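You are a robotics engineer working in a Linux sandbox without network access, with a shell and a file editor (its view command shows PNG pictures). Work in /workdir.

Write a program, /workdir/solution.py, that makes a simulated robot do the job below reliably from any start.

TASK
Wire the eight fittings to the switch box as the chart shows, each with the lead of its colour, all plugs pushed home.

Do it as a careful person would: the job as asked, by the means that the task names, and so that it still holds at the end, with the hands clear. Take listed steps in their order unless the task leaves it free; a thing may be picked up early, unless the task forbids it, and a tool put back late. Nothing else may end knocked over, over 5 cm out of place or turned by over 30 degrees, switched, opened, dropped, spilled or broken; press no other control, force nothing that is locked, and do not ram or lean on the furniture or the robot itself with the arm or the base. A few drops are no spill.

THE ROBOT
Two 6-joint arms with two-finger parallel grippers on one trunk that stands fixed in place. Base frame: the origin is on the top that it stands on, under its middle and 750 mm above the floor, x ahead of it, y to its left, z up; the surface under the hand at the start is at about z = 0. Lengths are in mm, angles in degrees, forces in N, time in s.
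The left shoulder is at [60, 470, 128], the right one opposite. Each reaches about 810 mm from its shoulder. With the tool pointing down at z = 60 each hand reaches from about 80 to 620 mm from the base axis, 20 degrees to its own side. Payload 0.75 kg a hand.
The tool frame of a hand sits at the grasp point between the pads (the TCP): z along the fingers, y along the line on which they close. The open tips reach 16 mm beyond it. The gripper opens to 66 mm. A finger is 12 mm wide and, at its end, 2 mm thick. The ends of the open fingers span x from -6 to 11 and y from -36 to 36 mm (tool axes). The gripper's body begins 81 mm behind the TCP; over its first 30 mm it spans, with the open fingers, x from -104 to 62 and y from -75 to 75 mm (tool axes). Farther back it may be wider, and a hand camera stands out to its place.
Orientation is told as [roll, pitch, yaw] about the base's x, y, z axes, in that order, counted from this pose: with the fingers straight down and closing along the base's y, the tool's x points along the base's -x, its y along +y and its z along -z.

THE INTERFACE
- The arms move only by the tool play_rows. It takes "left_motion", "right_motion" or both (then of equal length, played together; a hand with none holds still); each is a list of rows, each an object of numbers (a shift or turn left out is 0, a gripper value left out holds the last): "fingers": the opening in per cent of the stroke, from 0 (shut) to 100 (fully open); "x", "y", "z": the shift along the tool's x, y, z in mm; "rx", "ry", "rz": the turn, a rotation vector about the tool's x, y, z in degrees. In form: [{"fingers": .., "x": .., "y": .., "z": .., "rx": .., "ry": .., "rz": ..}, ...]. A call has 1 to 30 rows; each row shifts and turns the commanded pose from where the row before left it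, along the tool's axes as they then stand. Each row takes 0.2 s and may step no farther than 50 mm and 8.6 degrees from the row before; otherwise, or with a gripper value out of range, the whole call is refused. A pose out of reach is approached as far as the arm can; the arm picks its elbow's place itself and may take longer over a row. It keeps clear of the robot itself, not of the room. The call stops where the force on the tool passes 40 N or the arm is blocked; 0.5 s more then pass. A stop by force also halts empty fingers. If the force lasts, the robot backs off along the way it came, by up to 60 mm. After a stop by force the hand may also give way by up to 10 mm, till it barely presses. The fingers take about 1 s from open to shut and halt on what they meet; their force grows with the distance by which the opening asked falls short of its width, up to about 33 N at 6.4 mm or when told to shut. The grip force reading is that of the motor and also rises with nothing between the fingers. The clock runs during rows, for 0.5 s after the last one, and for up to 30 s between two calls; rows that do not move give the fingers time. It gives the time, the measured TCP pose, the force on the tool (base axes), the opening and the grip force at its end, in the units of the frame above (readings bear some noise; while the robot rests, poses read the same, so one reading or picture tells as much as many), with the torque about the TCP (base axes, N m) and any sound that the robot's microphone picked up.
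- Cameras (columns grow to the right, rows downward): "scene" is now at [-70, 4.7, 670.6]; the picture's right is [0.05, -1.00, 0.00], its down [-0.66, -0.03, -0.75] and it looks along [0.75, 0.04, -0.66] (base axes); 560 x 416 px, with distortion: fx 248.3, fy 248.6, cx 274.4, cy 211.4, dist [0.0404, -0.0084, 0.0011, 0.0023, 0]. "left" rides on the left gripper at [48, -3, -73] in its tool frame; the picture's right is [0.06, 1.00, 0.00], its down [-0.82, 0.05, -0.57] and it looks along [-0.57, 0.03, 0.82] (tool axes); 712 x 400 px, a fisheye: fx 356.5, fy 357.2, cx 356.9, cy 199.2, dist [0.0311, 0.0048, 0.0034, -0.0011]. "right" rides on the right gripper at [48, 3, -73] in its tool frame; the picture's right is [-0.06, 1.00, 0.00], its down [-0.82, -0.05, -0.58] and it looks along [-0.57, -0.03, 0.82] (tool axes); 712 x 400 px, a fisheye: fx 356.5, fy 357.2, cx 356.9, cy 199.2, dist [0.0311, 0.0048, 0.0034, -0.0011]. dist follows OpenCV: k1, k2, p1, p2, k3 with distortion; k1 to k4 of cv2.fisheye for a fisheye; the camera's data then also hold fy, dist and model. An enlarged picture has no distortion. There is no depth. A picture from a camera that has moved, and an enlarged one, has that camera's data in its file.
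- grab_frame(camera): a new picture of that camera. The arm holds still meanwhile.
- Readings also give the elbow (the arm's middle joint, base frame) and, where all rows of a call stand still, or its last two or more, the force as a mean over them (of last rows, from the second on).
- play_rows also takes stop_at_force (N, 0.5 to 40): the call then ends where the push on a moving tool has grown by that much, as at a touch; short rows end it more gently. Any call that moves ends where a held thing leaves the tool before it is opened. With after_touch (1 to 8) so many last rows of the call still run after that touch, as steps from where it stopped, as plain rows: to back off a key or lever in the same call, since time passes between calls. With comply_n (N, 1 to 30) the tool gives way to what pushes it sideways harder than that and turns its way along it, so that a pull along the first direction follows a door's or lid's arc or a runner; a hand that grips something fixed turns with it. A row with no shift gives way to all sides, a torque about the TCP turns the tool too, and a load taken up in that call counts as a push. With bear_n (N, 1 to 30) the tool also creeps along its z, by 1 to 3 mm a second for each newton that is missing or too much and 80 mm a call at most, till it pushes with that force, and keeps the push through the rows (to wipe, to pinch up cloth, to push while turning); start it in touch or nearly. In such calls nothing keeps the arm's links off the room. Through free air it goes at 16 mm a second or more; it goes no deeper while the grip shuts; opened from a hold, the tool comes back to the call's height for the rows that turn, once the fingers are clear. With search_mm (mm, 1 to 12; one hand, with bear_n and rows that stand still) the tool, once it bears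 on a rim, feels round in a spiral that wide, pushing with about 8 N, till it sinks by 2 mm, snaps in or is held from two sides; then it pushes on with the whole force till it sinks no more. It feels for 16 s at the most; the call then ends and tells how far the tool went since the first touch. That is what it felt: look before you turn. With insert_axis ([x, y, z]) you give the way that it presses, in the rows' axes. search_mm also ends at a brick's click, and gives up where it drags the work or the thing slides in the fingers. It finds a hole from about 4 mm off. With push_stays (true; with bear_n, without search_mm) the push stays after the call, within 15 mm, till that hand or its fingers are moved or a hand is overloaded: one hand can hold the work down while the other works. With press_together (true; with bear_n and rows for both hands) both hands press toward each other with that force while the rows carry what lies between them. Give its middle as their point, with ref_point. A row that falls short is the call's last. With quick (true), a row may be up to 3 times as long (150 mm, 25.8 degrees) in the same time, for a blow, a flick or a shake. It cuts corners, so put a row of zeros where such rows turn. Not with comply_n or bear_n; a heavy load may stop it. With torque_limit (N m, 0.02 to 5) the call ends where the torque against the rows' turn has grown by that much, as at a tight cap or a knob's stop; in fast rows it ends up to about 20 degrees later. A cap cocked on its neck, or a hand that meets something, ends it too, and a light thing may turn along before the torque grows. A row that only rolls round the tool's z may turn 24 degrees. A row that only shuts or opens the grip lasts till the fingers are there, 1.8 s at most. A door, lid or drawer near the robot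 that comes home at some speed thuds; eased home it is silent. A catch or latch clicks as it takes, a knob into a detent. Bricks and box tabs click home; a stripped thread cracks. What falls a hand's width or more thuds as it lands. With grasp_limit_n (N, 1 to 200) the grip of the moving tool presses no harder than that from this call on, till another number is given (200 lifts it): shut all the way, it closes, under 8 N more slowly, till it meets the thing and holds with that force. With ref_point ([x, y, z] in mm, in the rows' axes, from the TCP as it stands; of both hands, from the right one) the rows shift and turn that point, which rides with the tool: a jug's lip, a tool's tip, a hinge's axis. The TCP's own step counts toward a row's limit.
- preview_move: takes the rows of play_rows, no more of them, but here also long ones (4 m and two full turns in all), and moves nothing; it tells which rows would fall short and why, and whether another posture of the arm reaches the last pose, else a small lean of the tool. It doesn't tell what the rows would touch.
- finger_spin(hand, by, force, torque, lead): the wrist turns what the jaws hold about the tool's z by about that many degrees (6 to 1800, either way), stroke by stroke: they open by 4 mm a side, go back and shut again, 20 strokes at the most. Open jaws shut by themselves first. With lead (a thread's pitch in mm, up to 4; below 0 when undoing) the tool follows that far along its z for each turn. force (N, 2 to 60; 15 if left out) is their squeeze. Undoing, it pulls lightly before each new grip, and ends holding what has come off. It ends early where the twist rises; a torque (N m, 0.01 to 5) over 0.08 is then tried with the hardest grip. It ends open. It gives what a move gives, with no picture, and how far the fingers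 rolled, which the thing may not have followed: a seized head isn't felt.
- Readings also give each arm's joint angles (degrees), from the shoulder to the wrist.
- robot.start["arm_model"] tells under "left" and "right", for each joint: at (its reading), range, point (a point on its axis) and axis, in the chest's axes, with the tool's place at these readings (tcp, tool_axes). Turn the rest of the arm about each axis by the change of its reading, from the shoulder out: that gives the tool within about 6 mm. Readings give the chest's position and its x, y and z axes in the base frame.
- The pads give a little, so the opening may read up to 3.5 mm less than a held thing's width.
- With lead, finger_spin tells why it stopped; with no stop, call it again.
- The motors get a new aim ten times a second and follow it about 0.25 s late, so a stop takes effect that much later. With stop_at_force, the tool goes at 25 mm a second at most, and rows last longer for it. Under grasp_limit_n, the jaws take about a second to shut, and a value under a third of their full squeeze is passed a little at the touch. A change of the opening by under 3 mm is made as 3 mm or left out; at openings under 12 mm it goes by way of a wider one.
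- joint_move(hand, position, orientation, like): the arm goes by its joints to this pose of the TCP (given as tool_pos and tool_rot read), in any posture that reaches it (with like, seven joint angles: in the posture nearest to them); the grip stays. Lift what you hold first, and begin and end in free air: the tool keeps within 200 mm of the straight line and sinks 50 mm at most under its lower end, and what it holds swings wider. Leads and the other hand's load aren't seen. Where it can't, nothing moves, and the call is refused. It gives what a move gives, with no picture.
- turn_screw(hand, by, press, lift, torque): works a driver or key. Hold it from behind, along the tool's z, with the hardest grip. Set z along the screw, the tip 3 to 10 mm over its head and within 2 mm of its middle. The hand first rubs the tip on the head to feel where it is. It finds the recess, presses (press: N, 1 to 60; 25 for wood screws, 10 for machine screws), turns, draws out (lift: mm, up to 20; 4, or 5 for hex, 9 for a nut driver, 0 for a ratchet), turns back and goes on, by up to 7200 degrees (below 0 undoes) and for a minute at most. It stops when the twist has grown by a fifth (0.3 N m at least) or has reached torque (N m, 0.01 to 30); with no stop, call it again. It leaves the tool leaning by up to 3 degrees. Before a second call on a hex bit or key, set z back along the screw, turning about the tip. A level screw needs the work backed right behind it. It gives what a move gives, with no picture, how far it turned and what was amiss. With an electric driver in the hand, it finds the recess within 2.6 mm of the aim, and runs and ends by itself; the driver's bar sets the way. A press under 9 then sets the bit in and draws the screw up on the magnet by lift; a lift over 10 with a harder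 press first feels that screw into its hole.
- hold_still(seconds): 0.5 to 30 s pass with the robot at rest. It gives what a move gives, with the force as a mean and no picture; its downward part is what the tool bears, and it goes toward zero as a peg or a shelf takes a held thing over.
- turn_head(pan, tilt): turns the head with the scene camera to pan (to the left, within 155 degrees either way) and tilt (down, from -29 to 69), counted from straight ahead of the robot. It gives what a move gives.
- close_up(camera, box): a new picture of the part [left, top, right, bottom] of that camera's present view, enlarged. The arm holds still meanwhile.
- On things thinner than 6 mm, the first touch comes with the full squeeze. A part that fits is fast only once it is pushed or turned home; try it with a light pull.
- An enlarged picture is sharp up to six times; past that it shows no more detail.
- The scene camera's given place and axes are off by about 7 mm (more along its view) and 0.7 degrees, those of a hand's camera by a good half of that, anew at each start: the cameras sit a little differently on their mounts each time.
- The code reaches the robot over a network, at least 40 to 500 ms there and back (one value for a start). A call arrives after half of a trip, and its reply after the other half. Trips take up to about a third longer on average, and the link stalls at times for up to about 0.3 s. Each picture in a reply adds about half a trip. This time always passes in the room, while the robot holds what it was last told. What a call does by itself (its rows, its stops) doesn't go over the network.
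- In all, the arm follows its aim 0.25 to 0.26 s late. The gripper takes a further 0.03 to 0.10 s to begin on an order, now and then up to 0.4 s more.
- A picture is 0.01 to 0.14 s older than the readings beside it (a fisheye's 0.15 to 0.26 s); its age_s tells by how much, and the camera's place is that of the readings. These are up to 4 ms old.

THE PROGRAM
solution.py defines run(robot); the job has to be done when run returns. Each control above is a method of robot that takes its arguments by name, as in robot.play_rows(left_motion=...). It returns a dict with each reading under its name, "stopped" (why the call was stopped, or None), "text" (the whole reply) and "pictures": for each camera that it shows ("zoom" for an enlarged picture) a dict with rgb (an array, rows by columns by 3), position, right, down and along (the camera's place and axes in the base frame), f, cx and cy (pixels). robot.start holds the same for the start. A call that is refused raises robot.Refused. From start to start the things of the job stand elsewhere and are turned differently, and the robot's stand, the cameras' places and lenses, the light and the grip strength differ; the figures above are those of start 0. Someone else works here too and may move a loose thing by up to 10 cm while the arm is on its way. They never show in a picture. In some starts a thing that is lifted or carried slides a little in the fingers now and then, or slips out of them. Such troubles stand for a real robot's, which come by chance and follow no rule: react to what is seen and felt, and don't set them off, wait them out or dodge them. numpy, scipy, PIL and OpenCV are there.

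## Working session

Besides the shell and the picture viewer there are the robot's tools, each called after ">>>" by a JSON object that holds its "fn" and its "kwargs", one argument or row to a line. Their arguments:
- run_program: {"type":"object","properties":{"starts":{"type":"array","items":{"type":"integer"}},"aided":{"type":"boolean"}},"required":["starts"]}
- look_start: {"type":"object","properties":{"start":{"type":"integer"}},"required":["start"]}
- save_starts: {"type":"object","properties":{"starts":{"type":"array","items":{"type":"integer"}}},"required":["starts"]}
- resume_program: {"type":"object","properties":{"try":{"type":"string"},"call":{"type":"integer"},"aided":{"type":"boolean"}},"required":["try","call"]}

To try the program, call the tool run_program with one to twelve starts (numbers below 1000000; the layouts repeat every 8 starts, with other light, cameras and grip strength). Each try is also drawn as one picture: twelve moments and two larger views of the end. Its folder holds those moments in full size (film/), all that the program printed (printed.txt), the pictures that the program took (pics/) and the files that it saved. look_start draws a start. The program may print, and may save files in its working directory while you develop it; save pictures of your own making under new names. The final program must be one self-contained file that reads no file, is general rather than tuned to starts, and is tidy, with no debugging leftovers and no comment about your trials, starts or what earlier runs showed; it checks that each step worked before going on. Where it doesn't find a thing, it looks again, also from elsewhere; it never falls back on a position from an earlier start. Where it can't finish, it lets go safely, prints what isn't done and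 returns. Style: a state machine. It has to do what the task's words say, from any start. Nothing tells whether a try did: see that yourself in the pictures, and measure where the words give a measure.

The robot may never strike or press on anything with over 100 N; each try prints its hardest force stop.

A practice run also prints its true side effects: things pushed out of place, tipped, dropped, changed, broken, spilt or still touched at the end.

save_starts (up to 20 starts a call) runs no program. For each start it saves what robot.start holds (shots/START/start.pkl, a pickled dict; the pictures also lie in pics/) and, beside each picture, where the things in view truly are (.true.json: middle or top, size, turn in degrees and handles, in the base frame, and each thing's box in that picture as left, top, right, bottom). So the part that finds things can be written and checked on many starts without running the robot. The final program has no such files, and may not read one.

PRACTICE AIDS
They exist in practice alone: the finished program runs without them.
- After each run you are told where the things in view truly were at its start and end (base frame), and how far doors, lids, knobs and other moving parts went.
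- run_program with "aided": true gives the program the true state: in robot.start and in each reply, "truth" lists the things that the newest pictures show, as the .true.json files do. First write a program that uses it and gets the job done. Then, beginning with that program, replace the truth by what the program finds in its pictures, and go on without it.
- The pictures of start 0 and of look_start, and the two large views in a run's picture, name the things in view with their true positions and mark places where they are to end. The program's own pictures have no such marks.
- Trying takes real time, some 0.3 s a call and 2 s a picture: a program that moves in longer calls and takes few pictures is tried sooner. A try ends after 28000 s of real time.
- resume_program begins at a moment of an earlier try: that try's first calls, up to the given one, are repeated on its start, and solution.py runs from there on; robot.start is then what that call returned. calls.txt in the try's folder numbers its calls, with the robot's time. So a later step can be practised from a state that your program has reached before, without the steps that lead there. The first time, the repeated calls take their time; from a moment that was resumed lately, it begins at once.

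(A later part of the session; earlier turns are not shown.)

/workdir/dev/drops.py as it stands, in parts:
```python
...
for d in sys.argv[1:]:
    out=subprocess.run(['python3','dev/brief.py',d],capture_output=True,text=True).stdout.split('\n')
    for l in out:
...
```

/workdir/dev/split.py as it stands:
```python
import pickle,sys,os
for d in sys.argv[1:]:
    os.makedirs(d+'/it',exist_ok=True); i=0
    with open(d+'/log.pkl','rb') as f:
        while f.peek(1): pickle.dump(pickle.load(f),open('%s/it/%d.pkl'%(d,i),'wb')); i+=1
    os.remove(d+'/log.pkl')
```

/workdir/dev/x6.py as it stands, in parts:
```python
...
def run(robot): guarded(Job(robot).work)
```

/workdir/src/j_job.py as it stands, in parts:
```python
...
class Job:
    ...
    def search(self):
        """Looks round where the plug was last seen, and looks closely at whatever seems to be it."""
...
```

>>> {"fn": "run_program", "kwargs": {
  "starts": [56,57,58,59,60,61,62,63]
}}

```text
start 56: the program ran to its end; ended at 129 s after 87 calls; force stops 0; side effects: none; picture: runs/025_start56/film.png
truly, at the start (base frame, mm): grey lead middle [551.0, -233.0, 21.0]; grey plug middle [567.0, -143.0, 31.0], turned -89.0 degrees; grey plug middle [532.0, -144.0, 31.0], turned -89.0 degrees; orange lead middle [412.0, -235.0, 21.0]; orange plug middle [427.0, -146.0, 31.0], turned -89.0 degrees; orange plug middle [392.0, -146.0, 31.0], turned -89.0 degrees; purple lead middle [621.0, -232.0, 21.0]; purple plug middle [637.0, -142.0, 31.0], turned -89.0 degrees; purple plug middle [602.0, -143.0, 31.0], turned -89.0 degrees; brown lead middle [481.0, -234.0, 21.0]; brown plug middle [497.0, -144.0, 31.0], turned -89.0 degrees; brown plug middle [462.0, -145.0, 31.0], turned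 -89.0 degrees; white lead middle [470.0, 428.0, 21.0]; white plug middle [489.0, 339.0, 31.0], turned 91.0 degrees; white plug middle [454.0, 338.0, 31.0], turned 91.0 degrees; red lead middle [610.0, 430.0, 21.0]
truly, at the end (base frame, mm): grey lead middle [551.0, -233.0, 21.0]; grey plug middle [567.0, -143.0, 31.0], turned -89.0 degrees; grey plug middle [532.0, -144.0, 31.0], turned -89.0 degrees; orange lead middle [412.0, -235.0, 21.0]; orange plug middle [427.0, -146.0, 31.0], turned -89.0 degrees; orange plug middle [392.0, -146.0, 31.0], turned -89.0 degrees; purple lead middle [621.0, -232.0, 21.0]; purple plug middle [637.0, -142.0, 31.0], turned -89.0 degrees; purple plug middle [602.0, -143.0, 31.0], turned -89.0 degrees; brown lead middle [481.0, -234.0, 21.0]; brown plug middle [497.0, -144.0, 31.0], turned -89.0 degrees; brown plug middle [462.0, -145.0, 31.0], turned -89.0 degrees; white lead middle [470.0, 428.0, 21.0]; white plug middle [489.0, 339.0, 31.0], turned 91.0 degrees; white plug middle [454.0, 338.0, 31.0], turned 91.0 degrees; red lead middle [610.0, 430.0, 21.0]
read_chart: the left arm cannot reach that far
calibrate: the left camera does not find its bearings
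calibrate: the left camera does not find its bearings
not done: no lead is wired

start 57: the program ran to its end; ended at 1285 s after 763 calls; force stops 0; side effects: none; picture: runs/025_start57/film.png
truly, at the start (base frame, mm): grey lead middle [495.0, -306.0, 21.0]; grey plug middle [512.0, -217.0, 31.0], turned -90.0 degrees; grey plug middle [478.0, -217.0, 31.0], turned -90.0 degrees; orange lead middle [355.0, -306.0, 21.0]; orange plug middle [372.0, -217.0, 31.0], turned -90.0 degrees; orange plug middle [338.0, -217.0, 31.0], turned -90.0 degrees; purple lead middle [565.0, -306.0, 21.0]; purple plug middle [582.0, -217.0, 31.0], turned -90.0 degrees; purple plug middle [548.0, -217.0, 31.0], turned -90.0 degrees; brown lead middle [425.0, -306.0, 21.0]; brown plug middle [442.0, -217.0, 31.0], turned -90.0 degrees; brown plug middle [408.0, -217.0, 31.0], turned -90.0 degrees; white lead middle [425.0, 356.0, 21.0]; white plug middle [443.0, 267.0, 31.0], turned 90.0 degrees; white plug middle [407.0, 267.0, 31.0], turned 90.0 degrees; red lead middle [565.0, 356.0, 21.0]
truly, at the end (base frame, mm): grey lead middle [455.0, -117.0, 43.0]; grey plug middle [550.0, -7.0, 43.0], turned -95.0 degrees; grey plug middle [347.0, -81.0, 43.0], turned -93.0 degrees; orange lead middle [464.0, -110.0, 44.0]; orange plug middle [414.0, -80.0, 44.0], turned -119.0 degrees; orange plug middle [488.0, -7.0, 44.0], turned -113.0 degrees; purple lead middle [417.0, -112.0, 50.0]; purple plug middle [370.0, -7.0, 43.0], turned -89.0 degrees; purple plug middle [489.0, -81.0, 43.0], turned -71.0 degrees; brown lead middle [481.0, -123.0, 46.0]; brown plug middle [558.0, -80.0, 44.0], turned -81.0 degrees; brown plug middle [431.0, -7.0, 44.0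], turned -82.0 degrees; white lead middle [411.0, 171.0, 40.0]; white plug middle [487.0, 57.0, 43.0], turned 114.0 degrees; white plug middle [345.0, 131.0, 43.0], turned 109.0 degrees; red lead middle [486.0, 173.0, 44.0]

start 58: the program ran to its end; ended at 1123 s after 689 calls; force stops 0; side effects: none; picture: runs/025_start58/film.png
truly, at the start (base frame, mm): grey lead middle [516.0, -280.0, 21.0]; grey plug middle [529.0, -190.0, 31.0], turned -87.0 degrees; grey plug middle [494.0, -192.0, 31.0], turned -87.0 degrees; orange lead middle [376.0, -286.0, 21.0]; orange plug middle [389.0, -196.0, 31.0], turned -87.0 degrees; orange plug middle [354.0, -198.0, 31.0], turned -87.0 degrees; purple lead middle [586.0, -277.0, 21.0]; purple plug middle [599.0, -187.0, 31.0], turned -87.0 degrees; purple plug middle [564.0, -188.0, 31.0], turned -87.0 degrees; brown lead middle [446.0, -283.0, 21.0]; brown plug middle [459.0, -193.0, 31.0], turned -87.0 degrees; brown plug middle [424.0, -195.0, 31.0], turned -87.0 degrees; white lead middle [415.0, 378.0, 21.0]; white plug middle [437.0, 289.0, 31.0], turned 93.0 degrees; white plug middle [402.0, 288.0, 31.0], turned 93.0 degrees; red lead middle [555.0, 385.0, 21.0]
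truly, at the end (base frame, mm): grey lead middle [467.0, -93.0, 43.0]; grey plug middle [556.0, 21.0, 43.0], turned -93.0 degrees; grey plug middle [357.0, -62.0, 44.0], turned -91.0 degrees; orange lead middle [475.0, -86.0, 43.0]; orange plug middle [424.0, -59.0, 43.0], turned -115.0 degrees; orange plug middle [494.0, 18.0, 43.0], turned -110.0 degrees; purple lead middle [428.0, -90.0, 50.0]; purple plug middle [377.0, 12.0, 43.0], turned -85.0 degrees; purple plug middle [500.0, -56.0, 44.0], turned -69.0 degrees; brown lead middle [489.0, -98.0, 45.0]; brown plug middle [567.0, -52.0, 44.0], turned -91.0 degrees; brown plug middle [438.0, 15.0, 44.0], turned -79.0 degrees; white lead middle [410.0, 193.0, 41.0]; white plug middle [491.0, 82.0, 43.0], turned 116.0 degrees; white plug middle [345.0, 149.0, 44.0], turned 113.0 degrees; red lead middle [485.0, 198.0, 44.0]

start 59: the program ran to its end; ended at 1318 s after 776 calls; force stops 0; side effects: none; picture: runs/025_start59/film.png
truly, at the start (base frame, mm): grey lead middle [503.0, -299.0, 21.0]; grey plug middle [519.0, -209.0, 31.0], turned -89.0 degrees; grey plug middle [484.0, -210.0, 31.0], turned -89.0 degrees; orange lead middle [363.0, -301.0, 21.0]; orange plug middle [379.0, -212.0, 31.0], turned -89.0 degrees; orange plug middle [344.0, -212.0, 31.0], turned -89.0 degrees; purple lead middle [573.0, -298.0, 21.0]; purple plug middle [589.0, -208.0, 31.0], turned -89.0 degrees; purple plug middle [554.0, -209.0, 31.0], turned -89.0 degrees; brown lead middle [433.0, -300.0, 21.0]; brown plug middle [449.0, -211.0, 31.0], turned -89.0 degrees; brown plug middle [414.0, -211.0, 31.0], turned -89.0 degrees; white lead middle [421.0, 362.0, 21.0]; white plug middle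 [440.0, 272.0, 31.0], turned 91.0 degrees; white plug middle [405.0, 272.0, 31.0], turned 91.0 degrees; red lead middle [561.0, 364.0, 21.0]
truly, at the end (base frame, mm): grey lead middle [458.0, -111.0, 43.0]; grey plug middle [551.0, 0.0, 43.0], turned -100.0 degrees; grey plug middle [350.0, -77.0, 43.0], turned -93.0 degrees; orange lead middle [468.0, -104.0, 43.0]; orange plug middle [418.0, -75.0, 43.0], turned -117.0 degrees; orange plug middle [490.0, 0.0, 43.0], turned -111.0 degrees; purple lead middle [415.0, -107.0, 48.0]; purple plug middle [373.0, -3.0, 43.0], turned -87.0 degrees; purple plug middle [492.0, -75.0, 43.0], turned -82.0 degrees; brown lead middle [486.0, -116.0, 46.0]; brown plug middle [562.0, -72.0, 44.0], turned -81.0 degrees; brown plug middle [434.0, -2.0, 43.0], turned -80.0 degrees; white lead middle [411.0, 177.0, 40.0]; white plug middle [489.0, 64.0, 43.0], turned 116.0 degrees; white plug middle [345.0, 135.0, 43.0], turned 110.0 degrees; red lead middle [484.0, 180.0, 47.0]
carry: the left hand was stopped on its way

start 60: the program ran to its end; ended at 978 s after 694 calls; force stops 0; side effects: none; picture: runs/025_start60/film.png
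truly, at the start (base frame, mm): grey lead middle [495.0, -306.0, 21.0]; grey plug middle [512.0, -217.0, 31.0], turned -90.0 degrees; grey plug middle [478.0, -217.0, 31.0], turned -90.0 degrees; orange lead middle [355.0, -306.0, 21.0]; orange plug middle [372.0, -217.0, 31.0], turned -90.0 degrees; orange plug middle [338.0, -217.0, 31.0], turned -90.0 degrees; purple lead middle [565.0, -306.0, 21.0]; purple plug middle [582.0, -217.0, 31.0], turned -90.0 degrees; purple plug middle [548.0, -217.0, 31.0], turned -90.0 degrees; brown lead middle [425.0, -306.0, 21.0]; brown plug middle [442.0, -217.0, 31.0], turned -90.0 degrees; brown plug middle [408.0, -217.0, 31.0], turned -90.0 degrees; white lead middle [425.0, 356.0, 21.0]; white plug middle [443.0, 267.0, 31.0], turned 90.0 degrees; white plug middle [407.0, 267.0, 31.0], turned 90.0 degrees; red lead middle [565.0, 356.0, 21.0]
truly, at the end (base frame, mm): grey lead middle [456.0, -117.0, 43.0]; grey plug middle [549.0, -7.0, 43.0], turned -96.0 degrees; grey plug middle [347.0, -81.0, 43.0], turned -93.0 degrees; orange lead middle [464.0, -110.0, 43.0]; orange plug middle [414.0, -81.0, 44.0], turned -118.0 degrees; orange plug middle [488.0, -7.0, 43.0], turned -113.0 degrees; purple lead middle [417.0, -112.0, 50.0]; purple plug middle [370.0, -7.0, 43.0], turned -88.0 degrees; purple plug middle [489.0, -81.0, 43.0], turned -70.0 degrees; brown lead middle [483.0, -123.0, 46.0]; brown plug middle [558.0, -81.0, 44.0], turned -80.0 degrees; brown plug middle [431.0, -7.0, 43.0], turned -80.0 degrees; white lead middle [411.0, 171.0, 41.0]; white plug middle [488.0, 57.0, 44.0], turned 114.0 degrees; white plug middle [345.0, 131.0, 44.0], turned 111.0 degrees; red lead middle [486.0, 173.0, 47.0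]

start 61: the program ran to its end; ended at 1036 s after 681 calls; force stops 0; side effects: none; picture: runs/025_start61/film.png
truly, at the start (base frame, mm): grey lead middle [495.0, -306.0, 21.0]; grey plug middle [512.0, -217.0, 31.0], turned -90.0 degrees; grey plug middle [478.0, -217.0, 31.0], turned -90.0 degrees; orange lead middle [355.0, -306.0, 21.0]; orange plug middle [372.0, -217.0, 31.0], turned -90.0 degrees; orange plug middle [338.0, -217.0, 31.0], turned -90.0 degrees; purple lead middle [565.0, -306.0, 21.0]; purple plug middle [582.0, -217.0, 31.0], turned -90.0 degrees; purple plug middle [548.0, -217.0, 31.0], turned -90.0 degrees; brown lead middle [425.0, -306.0, 21.0]; brown plug middle [442.0, -217.0, 31.0], turned -90.0 degrees; brown plug middle [408.0, -217.0, 31.0], turned -90.0 degrees; white lead middle [425.0, 356.0, 21.0]; white plug middle [443.0, 267.0, 31.0], turned 90.0 degrees; white plug middle [407.0, 267.0, 31.0], turned 90.0 degrees; red lead middle [565.0, 356.0, 21.0]
truly, at the end (base frame, mm): grey lead middle [455.0, -117.0, 43.0]; grey plug middle [549.0, -7.0, 43.0], turned -97.0 degrees; grey plug middle [346.0, -81.0, 44.0], turned -94.0 degrees; orange lead middle [463.0, -111.0, 43.0]; orange plug middle [414.0, -81.0, 44.0], turned -119.0 degrees; orange plug middle [488.0, -7.0, 43.0], turned -112.0 degrees; purple lead middle [417.0, -112.0, 50.0]; purple plug middle [370.0, -7.0, 44.0], turned -88.0 degrees; purple plug middle [489.0, -81.0, 43.0], turned -70.0 degrees; brown lead middle [476.0, -124.0, 45.0]; brown plug middle [557.0, -81.0, 44.0], turned -93.0 degrees; brown plug middle [431.0, -7.0, 43.0], turned -81.0 degrees; white lead middle [412.0, 172.0, 41.0]; white plug middle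 [488.0, 57.0, 43.0], turned 112.0 degrees; white plug middle [345.0, 131.0, 43.0], turned 109.0 degrees; red lead middle [483.0, 173.0, 47.0]

start 62: the program ran to its end; ended at 1425 s after 912 calls; force stops 0; side effects: none; picture: runs/025_start62/film.png
truly, at the start (base frame, mm): grey lead middle [507.0, -321.0, 21.0]; grey plug middle [523.0, -231.0, 31.0], turned -89.0 degrees; grey plug middle [488.0, -232.0, 31.0], turned -89.0 degrees; orange lead middle [367.0, -323.0, 21.0]; orange plug middle [383.0, -233.0, 31.0], turned -89.0 degrees; orange plug middle [348.0, -234.0, 31.0], turned -89.0 degrees; purple lead middle [577.0, -319.0, 21.0]; purple plug middle [593.0, -230.0, 31.0], turned -89.0 degrees; purple plug middle [558.0, -230.0, 31.0], turned -89.0 degrees; brown lead middle [437.0, -321.0, 21.0]; brown plug middle [453.0, -232.0, 31.0], turned -89.0 degrees; brown plug middle [418.0, -233.0, 31.0], turned -89.0 degrees; white lead middle [425.0, 340.0, 21.0]; white plug middle [444.0, 251.0, 31.0], turned 91.0 degrees; white plug middle [409.0, 250.0, 31.0], turned 91.0 degrees; red lead middle [566.0, 343.0, 21.0]
truly, at the end (base frame, mm): grey lead middle [462.0, -132.0, 47.0]; grey plug middle [556.0, -21.0, 44.0], turned -99.0 degrees; grey plug middle [354.0, -99.0, 43.0], turned -94.0 degrees; orange lead middle [473.0, -110.0, 43.0]; orange plug middle [422.0, -97.0, 43.0], turned -116.0 degrees; orange plug middle [494.0, -22.0, 43.0], turned -113.0 degrees; purple lead middle [431.0, -131.0, 48.0]; purple plug middle [377.0, -24.0, 44.0], turned -88.0 degrees; purple plug middle [497.0, -96.0, 44.0], turned -69.0 degrees; brown lead middle [490.0, -138.0, 46.0]; brown plug middle [566.0, -94.0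, 44.0], turned -81.0 degrees; brown plug middle [438.0, -23.0, 44.0], turned -80.0 degrees; white lead middle [415.0, 155.0, 41.0]; white plug middle [493.0, 42.0, 43.0], turned 113.0 degrees; white plug middle [349.0, 114.0, 43.0], turned 111.0 degrees; red lead middle [488.0, 159.0, 46.0]
carry: the right hand was stopped on its way
carry: the right hand was stopped on its way
grasp: the fingers did not close on the orange plug for 5
grasp: the orange plug for 5 cannot be taken as it lies

start 63: the program ran to its end; ended at 1009 s after 662 calls; force stops 0; side effects: none; picture: runs/025_start63/film.png
truly, at the start (base frame, mm): grey lead middle [508.0, -281.0, 21.0]; grey plug middle [523.0, -191.0, 31.0], turned -89.0 degrees; grey plug middle [488.0, -192.0, 31.0], turned -89.0 degrees; orange lead middle [368.0, -283.0, 21.0]; orange plug middle [383.0, -194.0, 31.0], turned -89.0 degrees; orange plug middle [348.0, -195.0, 31.0], turned -89.0 degrees; purple lead middle [578.0, -280.0, 21.0]; purple plug middle [593.0, -190.0, 31.0], turned -89.0 degrees; purple plug middle [558.0, -191.0, 31.0], turned -89.0 degrees; brown lead middle [438.0, -282.0, 21.0]; brown plug middle [453.0, -193.0, 31.0], turned -89.0 degrees; brown plug middle [418.0, -193.0, 31.0], turned -89.0 degrees; white lead middle [425.0, 380.0, 21.0]; white plug middle [445.0, 290.0, 31.0], turned 91.0 degrees; white plug middle [410.0, 290.0, 31.0], turned 91.0 degrees; red lead middle [566.0, 382.0, 21.0]
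truly, at the end (base frame, mm): grey lead middle [463.0, -93.0, 43.0]; grey plug middle [556.0, 18.0, 43.0], turned -98.0 degrees; grey plug middle [355.0, -59.0, 43.0], turned -94.0 degrees; orange lead middle [472.0, -85.0, 43.0]; orange plug middle [422.0, -57.0, 44.0], turned -118.0 degrees; orange plug middle [494.0, 18.0, 43.0], turned -113.0 degrees; purple lead middle [419.0, -89.0, 48.0]; purple plug middle [378.0, 15.0, 43.0], turned -87.0 degrees; purple plug middle [496.0, -57.0, 43.0], turned -82.0 degrees; brown lead middle [484.0, -99.0, 45.0]; brown plug middle [565.0, -55.0, 44.0], turned -93.0 degrees; brown plug middle [438.0, 16.0, 44.0], turned -83.0 degrees; white lead middle [416.0, 195.0, 41.0]; white plug middle [493.0, 82.0, 43.0], turned 114.0 degrees; white plug middle [349.0, 153.0, 44.0], turned 111.0 degrees; red lead middle [490.0, 198.0, 45.0]
```

```bash
cd /workdir; for k in 56 57 58 59 60 61 62 63; do python3 dev/split.py runs/025_start$k; done; cut -c1-150 runs/025_start56/log.txt | head -48; cat > dev/odd.py <<'E'
import subprocess,sys,re
for d in sys.argv[1:]:
    out=subprocess.run(['python3','dev/brief.py',d],capture_output=True,text=True).stdout.split('\n')
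    for l in out:
        if l.startswith('=='): print(l)
        elif l.startswith('inspect'):
            z=[float(x) for x in re.findall(r'(?<![\d.#L])\d\d\.\d(?!\d)',l.split(' end')[0])]; print('inspect n',len(z),'max',max(z) if z else '',re.findall(r'\(#.*?\)',l),l.split()[-1])
        elif re.search('None [A-Z0-9]|TROUBLE|TOW|RAIL|SWEEP|moved|\(#|search',l) or len(re.findall(r' P\d',l))>3 or l.count(' e')>1:
            print(re.sub(r' +',' ',l).replace('the commanded pose is now the measured','')[:400])
E
python3 dev/odd.py runs/025_start5[789] runs/025_start6*
```

```text
find_board t 0.0
find_leads t 6.0
calibrate t 6.0
    [0] marks 25 corr [24.3  3.   3.1  4.  -0.4  3.4]
    [1] marks 21 corr [-1.4 -3.4 -5.7 -1.   0.5 -0.1]
    [2] marks 17 corr [-3.5  4.1 -0.3  0.5  0.1 -0.2]
    [3] marks 24 corr [ 3.9  0.5  1.  -0.3  0.5 -0.5]
    [4] marks 0 corr [0. 0. 0. 0. 0. 0.]
    [5] marks 26 corr [18.9  2.1 -1.3  0.   0.6  1.7]
    [6] marks 26 corr [ 2.2 -0.1 -0.6 -0.5 -0.   0.1]
    [7] marks 16 corr [ 0.3  0.8 -0.5  0.1 -0.   0.1]
    [8] marks 22 corr [-0.2  0.3 -0.1  0.  -0.  -0.1]
    [9] marks 8 corr [ 0.3 -0.5  0.4 -0.1 -0.1 -0. ]
read_chart t 39.4
    [10] marks 0 corr [0. 0. 0. 0. 0. 0.]
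  TROUBLE the left arm cannot reach that far
recover t 43.5
find_board t 43.5
find_leads t 52.8
calibrate t 52.8
    [11] marks 21 corr [ 6.8 -3.6 -0.8 -0.1 -0.4 -1. ]
    [12] marks 16 corr [ 5.9 -2.5  2.7  0.5 -0.6 -0.4]
    [13] marks 11 corr [ 1.3 -1.1  0.5  0.1  0.3 -0.2]
    [14] marks 10 corr [ 2.  -2.5  0.3 -0.   0.2 -0.4]
    [15] marks 0 corr [0. 0. 0. 0. 0. 0.]
    [16] marks 0 corr [0. 0. 0. 0. 0. 0.]
    [17] marks 0 corr [0. 0. 0. 0. 0. 0.]
    [18] marks 0 corr [0. 0. 0. 0. 0. 0.]
    [19] marks 0 corr [0. 0. 0. 0. 0. 0.]
    [20] marks 0 corr [0. 0. 0. 0. 0. 0.]
  TROUBLE the left camera does not find its bearings
recover t 86.3
find_board t 86.3
find_leads t 92.0
calibrate t 92.0
    [21] marks 16 corr [ 1.4 -0.6 -2.7 -0.1  0.5  0.4]
    [22] marks 10 corr [ 4.8 -3.4  1.   0.2 -0.2 -0.1]
    [23] marks 12 corr [ 1.3 -0.5  1.   0.2 -0.  -0. ]
    [24] marks 15 corr [ 1.2 -0.2 -1.5  0.3  0.6 -0.4]
    [25] marks 0 corr [0. 0. 0. 0. 0. 0.]
    [26] marks 0 corr [0. 0. 0. 0. 0. 0.]
    [27] marks 0 corr [0. 0. 0. 0. 0. 0.]
    [28] marks 0 corr [0. 0. 0. 0. 0. 0.]
    [29] marks 0 corr [0. 0. 0. 0. 0. 0.]
    [30] marks 0 corr [0. 0. 0. 0. 0. 0.]
  TROUBLE the left camera does not find its bearings
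recover t 124.8
finish t 124.8
== runs/025_start57
251.0 YELLOW (1, 4) 4 L #35 0.97 z26 l15 b20 #36 0.81 z26 l15 b20 c0.6 t-5 (#38 carry 0.68) (#38 carry moved 6mm 14deg) (#39 carry 0.68) (#39 carry moved 6mm 14deg) e78 (#40 carry moved 9mm 3deg) e20/79 RAIL(1, 4) l0 z40.8/l5 z38.7 k1.1 z29.2/l5 (#45 lift 0.69) e20/79 RAIL(1, 3) l0 z41.4/l3 (#47 stand 0.70) z41.7/l4 (#48 stand 0.68) z40.3 (#49 stand 0.65) z40.4 (#50 stand 0.64) k0.9 z26.5/l5 (#51 
357.0 YELLOW (1, 3) 4 L #53 0.30 z27 l34 b71 #54 0.22 z30 l33 b23 #55 0.19 z28 l30 b69 #57 0.80 z32 l60 b-15 c1.5 t0 (#58 lift moved 4mm 4deg) e78 k0.1 P8 z41.5 * P16 z36.4 z37.2
inspect n 16 max 37.6 [] 1278.4
== runs/025_start58
412.0 RED (1, 6) RADIO L #60 0.93 z25 l0 b90 c0.4 t-10 (#61 lift moved 2mm 8deg) e110 k0.1 P8 z41.4 * P14 z36.0 z37.3
746.0 GREY (-1, 5) 7 R #100 0.87 z26 l0 b-170 c5.2 t-40 e-97 k1.1 P14 z41.1/l4 e-94 k0.3 P10 z41.5 * P15 z36.3 z36.6
inspect n 16 max 37.4 [] 1116.7
== runs/025_start59
468.6 RED (1, 7) 8 L #67 0.96 z24 l0 b164 c2.2 t-25 !! 494.3 stopped in row 11 (left hand): the held thing left the tool;  o TROUBLE the left hand was stopped on its way
search 510.6 RED None 8 L [72]S[] [73]S[] [74]S[] [75]S[([99,223,36])] #77 0.84 z20 l44 b162 c34.5 t50 e161/105 RAIL(1, 6) l10 z41.0/l10 k1.8 z33.5/l11 e161/105 RAIL(1, 7) l10 z37.3/l10 k0.5 z26.8/l9
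684.8 RED (1, 7) 8 L #86 0.96 z25 l2 b170 c2.2 t-25 e107 k1.2 P14 z41.2/l4 e104 k0.9 P7 z42.0 P13 P14 * P16 z36.7/l4 z37.2/l4
inspect n 16 max 37.6 [] 1312.5
== runs/025_start60
491.3 BROWN (-1, 3) BILGE PUMP R #78 0.91 z24 l0 b-90 c3.3 t-30 e-82/-66 k1.2 P11 z41.4/l4 e-82/-66 k0.9 P10 z41.8 P17 * P19 z36.3 z36.2
612.2 GREY (-1, 4) BOW LIGHT R #97 0.94 z25 l0 b-89 c0.0 t0 e-94 k0.9 P14 z40.8/l4 e-94 k0.3 P9 z41.6 * P16 z36.2 z36.9
inspect n 16 max 37.5 [] 973.1
== runs/025_start61
496.1 BROWN (-1, 3) BILGE PUMP R #74 0.88 z24 l0 b-90 c3.0 t-25 e-94/-66 k1.1 P4 z43.1 P13 P15 * P16 z36.4 z36.3
inspect n 16 max 37.6 [] 1029.9
== runs/025_start62
724.1 ORANGE (-1, 0) 5 R #114 0.71 z27 l11 b-29 #115 0.70 z27 l11 b-28 c1.0 t-20 !! 748.4 stopped in row 7 (right hand): the held thing left the tool;  o TROUBLE the right hand was stopped on its way
search 762.2 ORANGE None 5 R [120]S[([-56,-180,36])] #122 0.25 z41 l47 b84 COL0.57BROWN [123]S[([-212,-272,36])] #125 0.82 z7 l90 b-8 COL0.50BROWN c49.1 t80 !! 853.1 stopped in row 28 (right hand): the held thing left the tool;  TROUBLE the right hand was stopped on its way
search 870.0 ORANGE None 5 R [130]S[([-23,-156,36])] #132 0.82 z42 l92 b171 c42.2 t80 TROUBLE the fingers did not close on the orange plug for 5
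search 933.6 ORANGE None 5 R [136]S[([-32,-234,36])] #138 0.83 z32 l90 b106 noway TROUBLE the orange plug for 5 cannot be taken as it lies
979.1 ORANGE HORN HORN R #140 0.92 z38 l0 b-118 c0.0 t0 P-10 !! 994.7 None ['heard: pop'] P-2 TOW e-118 k0.8 P12 z41.3/l5 e-118 k0.9 P7 z42.1 * P16 z36.1 z37.5
search 1081.2 ORANGE None 5 R [153]S[([-63,-374,36])] #155 0.74 z22 l91 b126 c44.2 t80 e8/-112 RAIL(-1, 0) l30 z38.7/l30 k0.4 z29.9/l8 (#159 stand 0.51) z30.7/l23 e-13/-112 RAIL(-1, 1) l20 z39.0/l20 k1.4 z28.9/l18 (#165 lift moved 3mm 11deg) e174/-112 RAIL(-1, 5) l10 z38.9/l10 k2.3 z26.8/l10
inspect n 17 max 38.7 ['(#201 0.75)'] 1419.7
== runs/025_start63
661.6 GREY (-1, 5) 7 R #98 0.89 z25 l1 b-170 c5.6 t-40 e-97 k0.1 P10 z41.3 * P14 z36.5 z35.5 z35.9 (#106 release 0.53) z36.7 (#107 release 0.62)
inspect n 16 max 37.4 [] 1002.8/workdir/dev/odd.py:8: SyntaxWarning: invalid escape sequence '\('
  elif re.search('None [A-Z0-9]|TROUBLE|TOW|RAIL|SWEEP|moved|\(#|search',l) or len(re.findall(r' P\d',l))>3 or l.count(' e')>1:
```

```bash
cd /workdir; ls; wc -l src/*.py; cat runs/025_start56/printed.txt | head -80; cat runs/025_start56/calls.txt | head -60
```

```text
__pycache__
dev
mk.sh
pics
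runs
shots
solution.py
src
start0
tmp
  135 src/a_head.py
  136 src/b_view.py
  126 src/c_marks.py
  319 src/d_arm.py
  265 src/e_plug.py
   70 src/g_chart.py
  138 src/h_plan.py
  460 src/j_job.py
    4 src/z_run.py
 1653 total
read_chart: the left arm cannot reach that far
calibrate: the left camera does not find its bearings
calibrate: the left camera does not find its bearings
not done: no lead is wired
1 2.8 s play_rows
2 6.0 s play_rows
3 7.1 s turn_head
4 7.1 s grab_frame
5 7.2 s close_up
6 8.2 s close_up
7 9.9 s play_rows
8 13.0 s play_rows
9 13.1 s grab_frame
10 15.2 s play_rows
11 15.3 s grab_frame
12 17.4 s play_rows
13 17.4 s grab_frame
14 20.1 s play_rows
15 20.2 s grab_frame
16 22.6 s play_rows
17 22.7 s grab_frame
18 26.8 s play_rows
19 29.5 s play_rows
20 29.6 s grab_frame
21 31.9 s play_rows
22 32.0 s grab_frame
23 34.1 s play_rows
24 34.1 s grab_frame
25 36.8 s play_rows
26 36.9 s grab_frame
27 39.4 s play_rows
28 39.4 s grab_frame
29 43.5 s play_rows
30 43.5 s grab_frame
31 51.2 s play_rows
32 52.8 s play_rows
33 53.9 s turn_head
34 53.9 s grab_frame
35 54.0 s close_up
36 54.7 s close_up
37 56.4 s play_rows
38 59.9 s play_rows
39 60.0 s grab_frame
40 62.1 s play_rows
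41 62.2 s grab_frame
42 64.3 s play_rows
43 64.3 s grab_frame
44 67.0 s play_rows
45 67.1 s grab_frame
46 69.6 s play_rows
47 69.7 s grab_frame
48 73.5 s play_rows
49 76.3 s play_rows
50 76.3 s grab_frame
51 78.7 s play_rows
52 78.8 s grab_frame
53 81.0 s play_rows
54 81.0 s grab_frame
55 83.7 s play_rows
56 83.8 s grab_frame
57 86.3 s play_rows
58 86.4 s grab_frame
59 90.4 s play_rows
60 92.0 s play_rows
```

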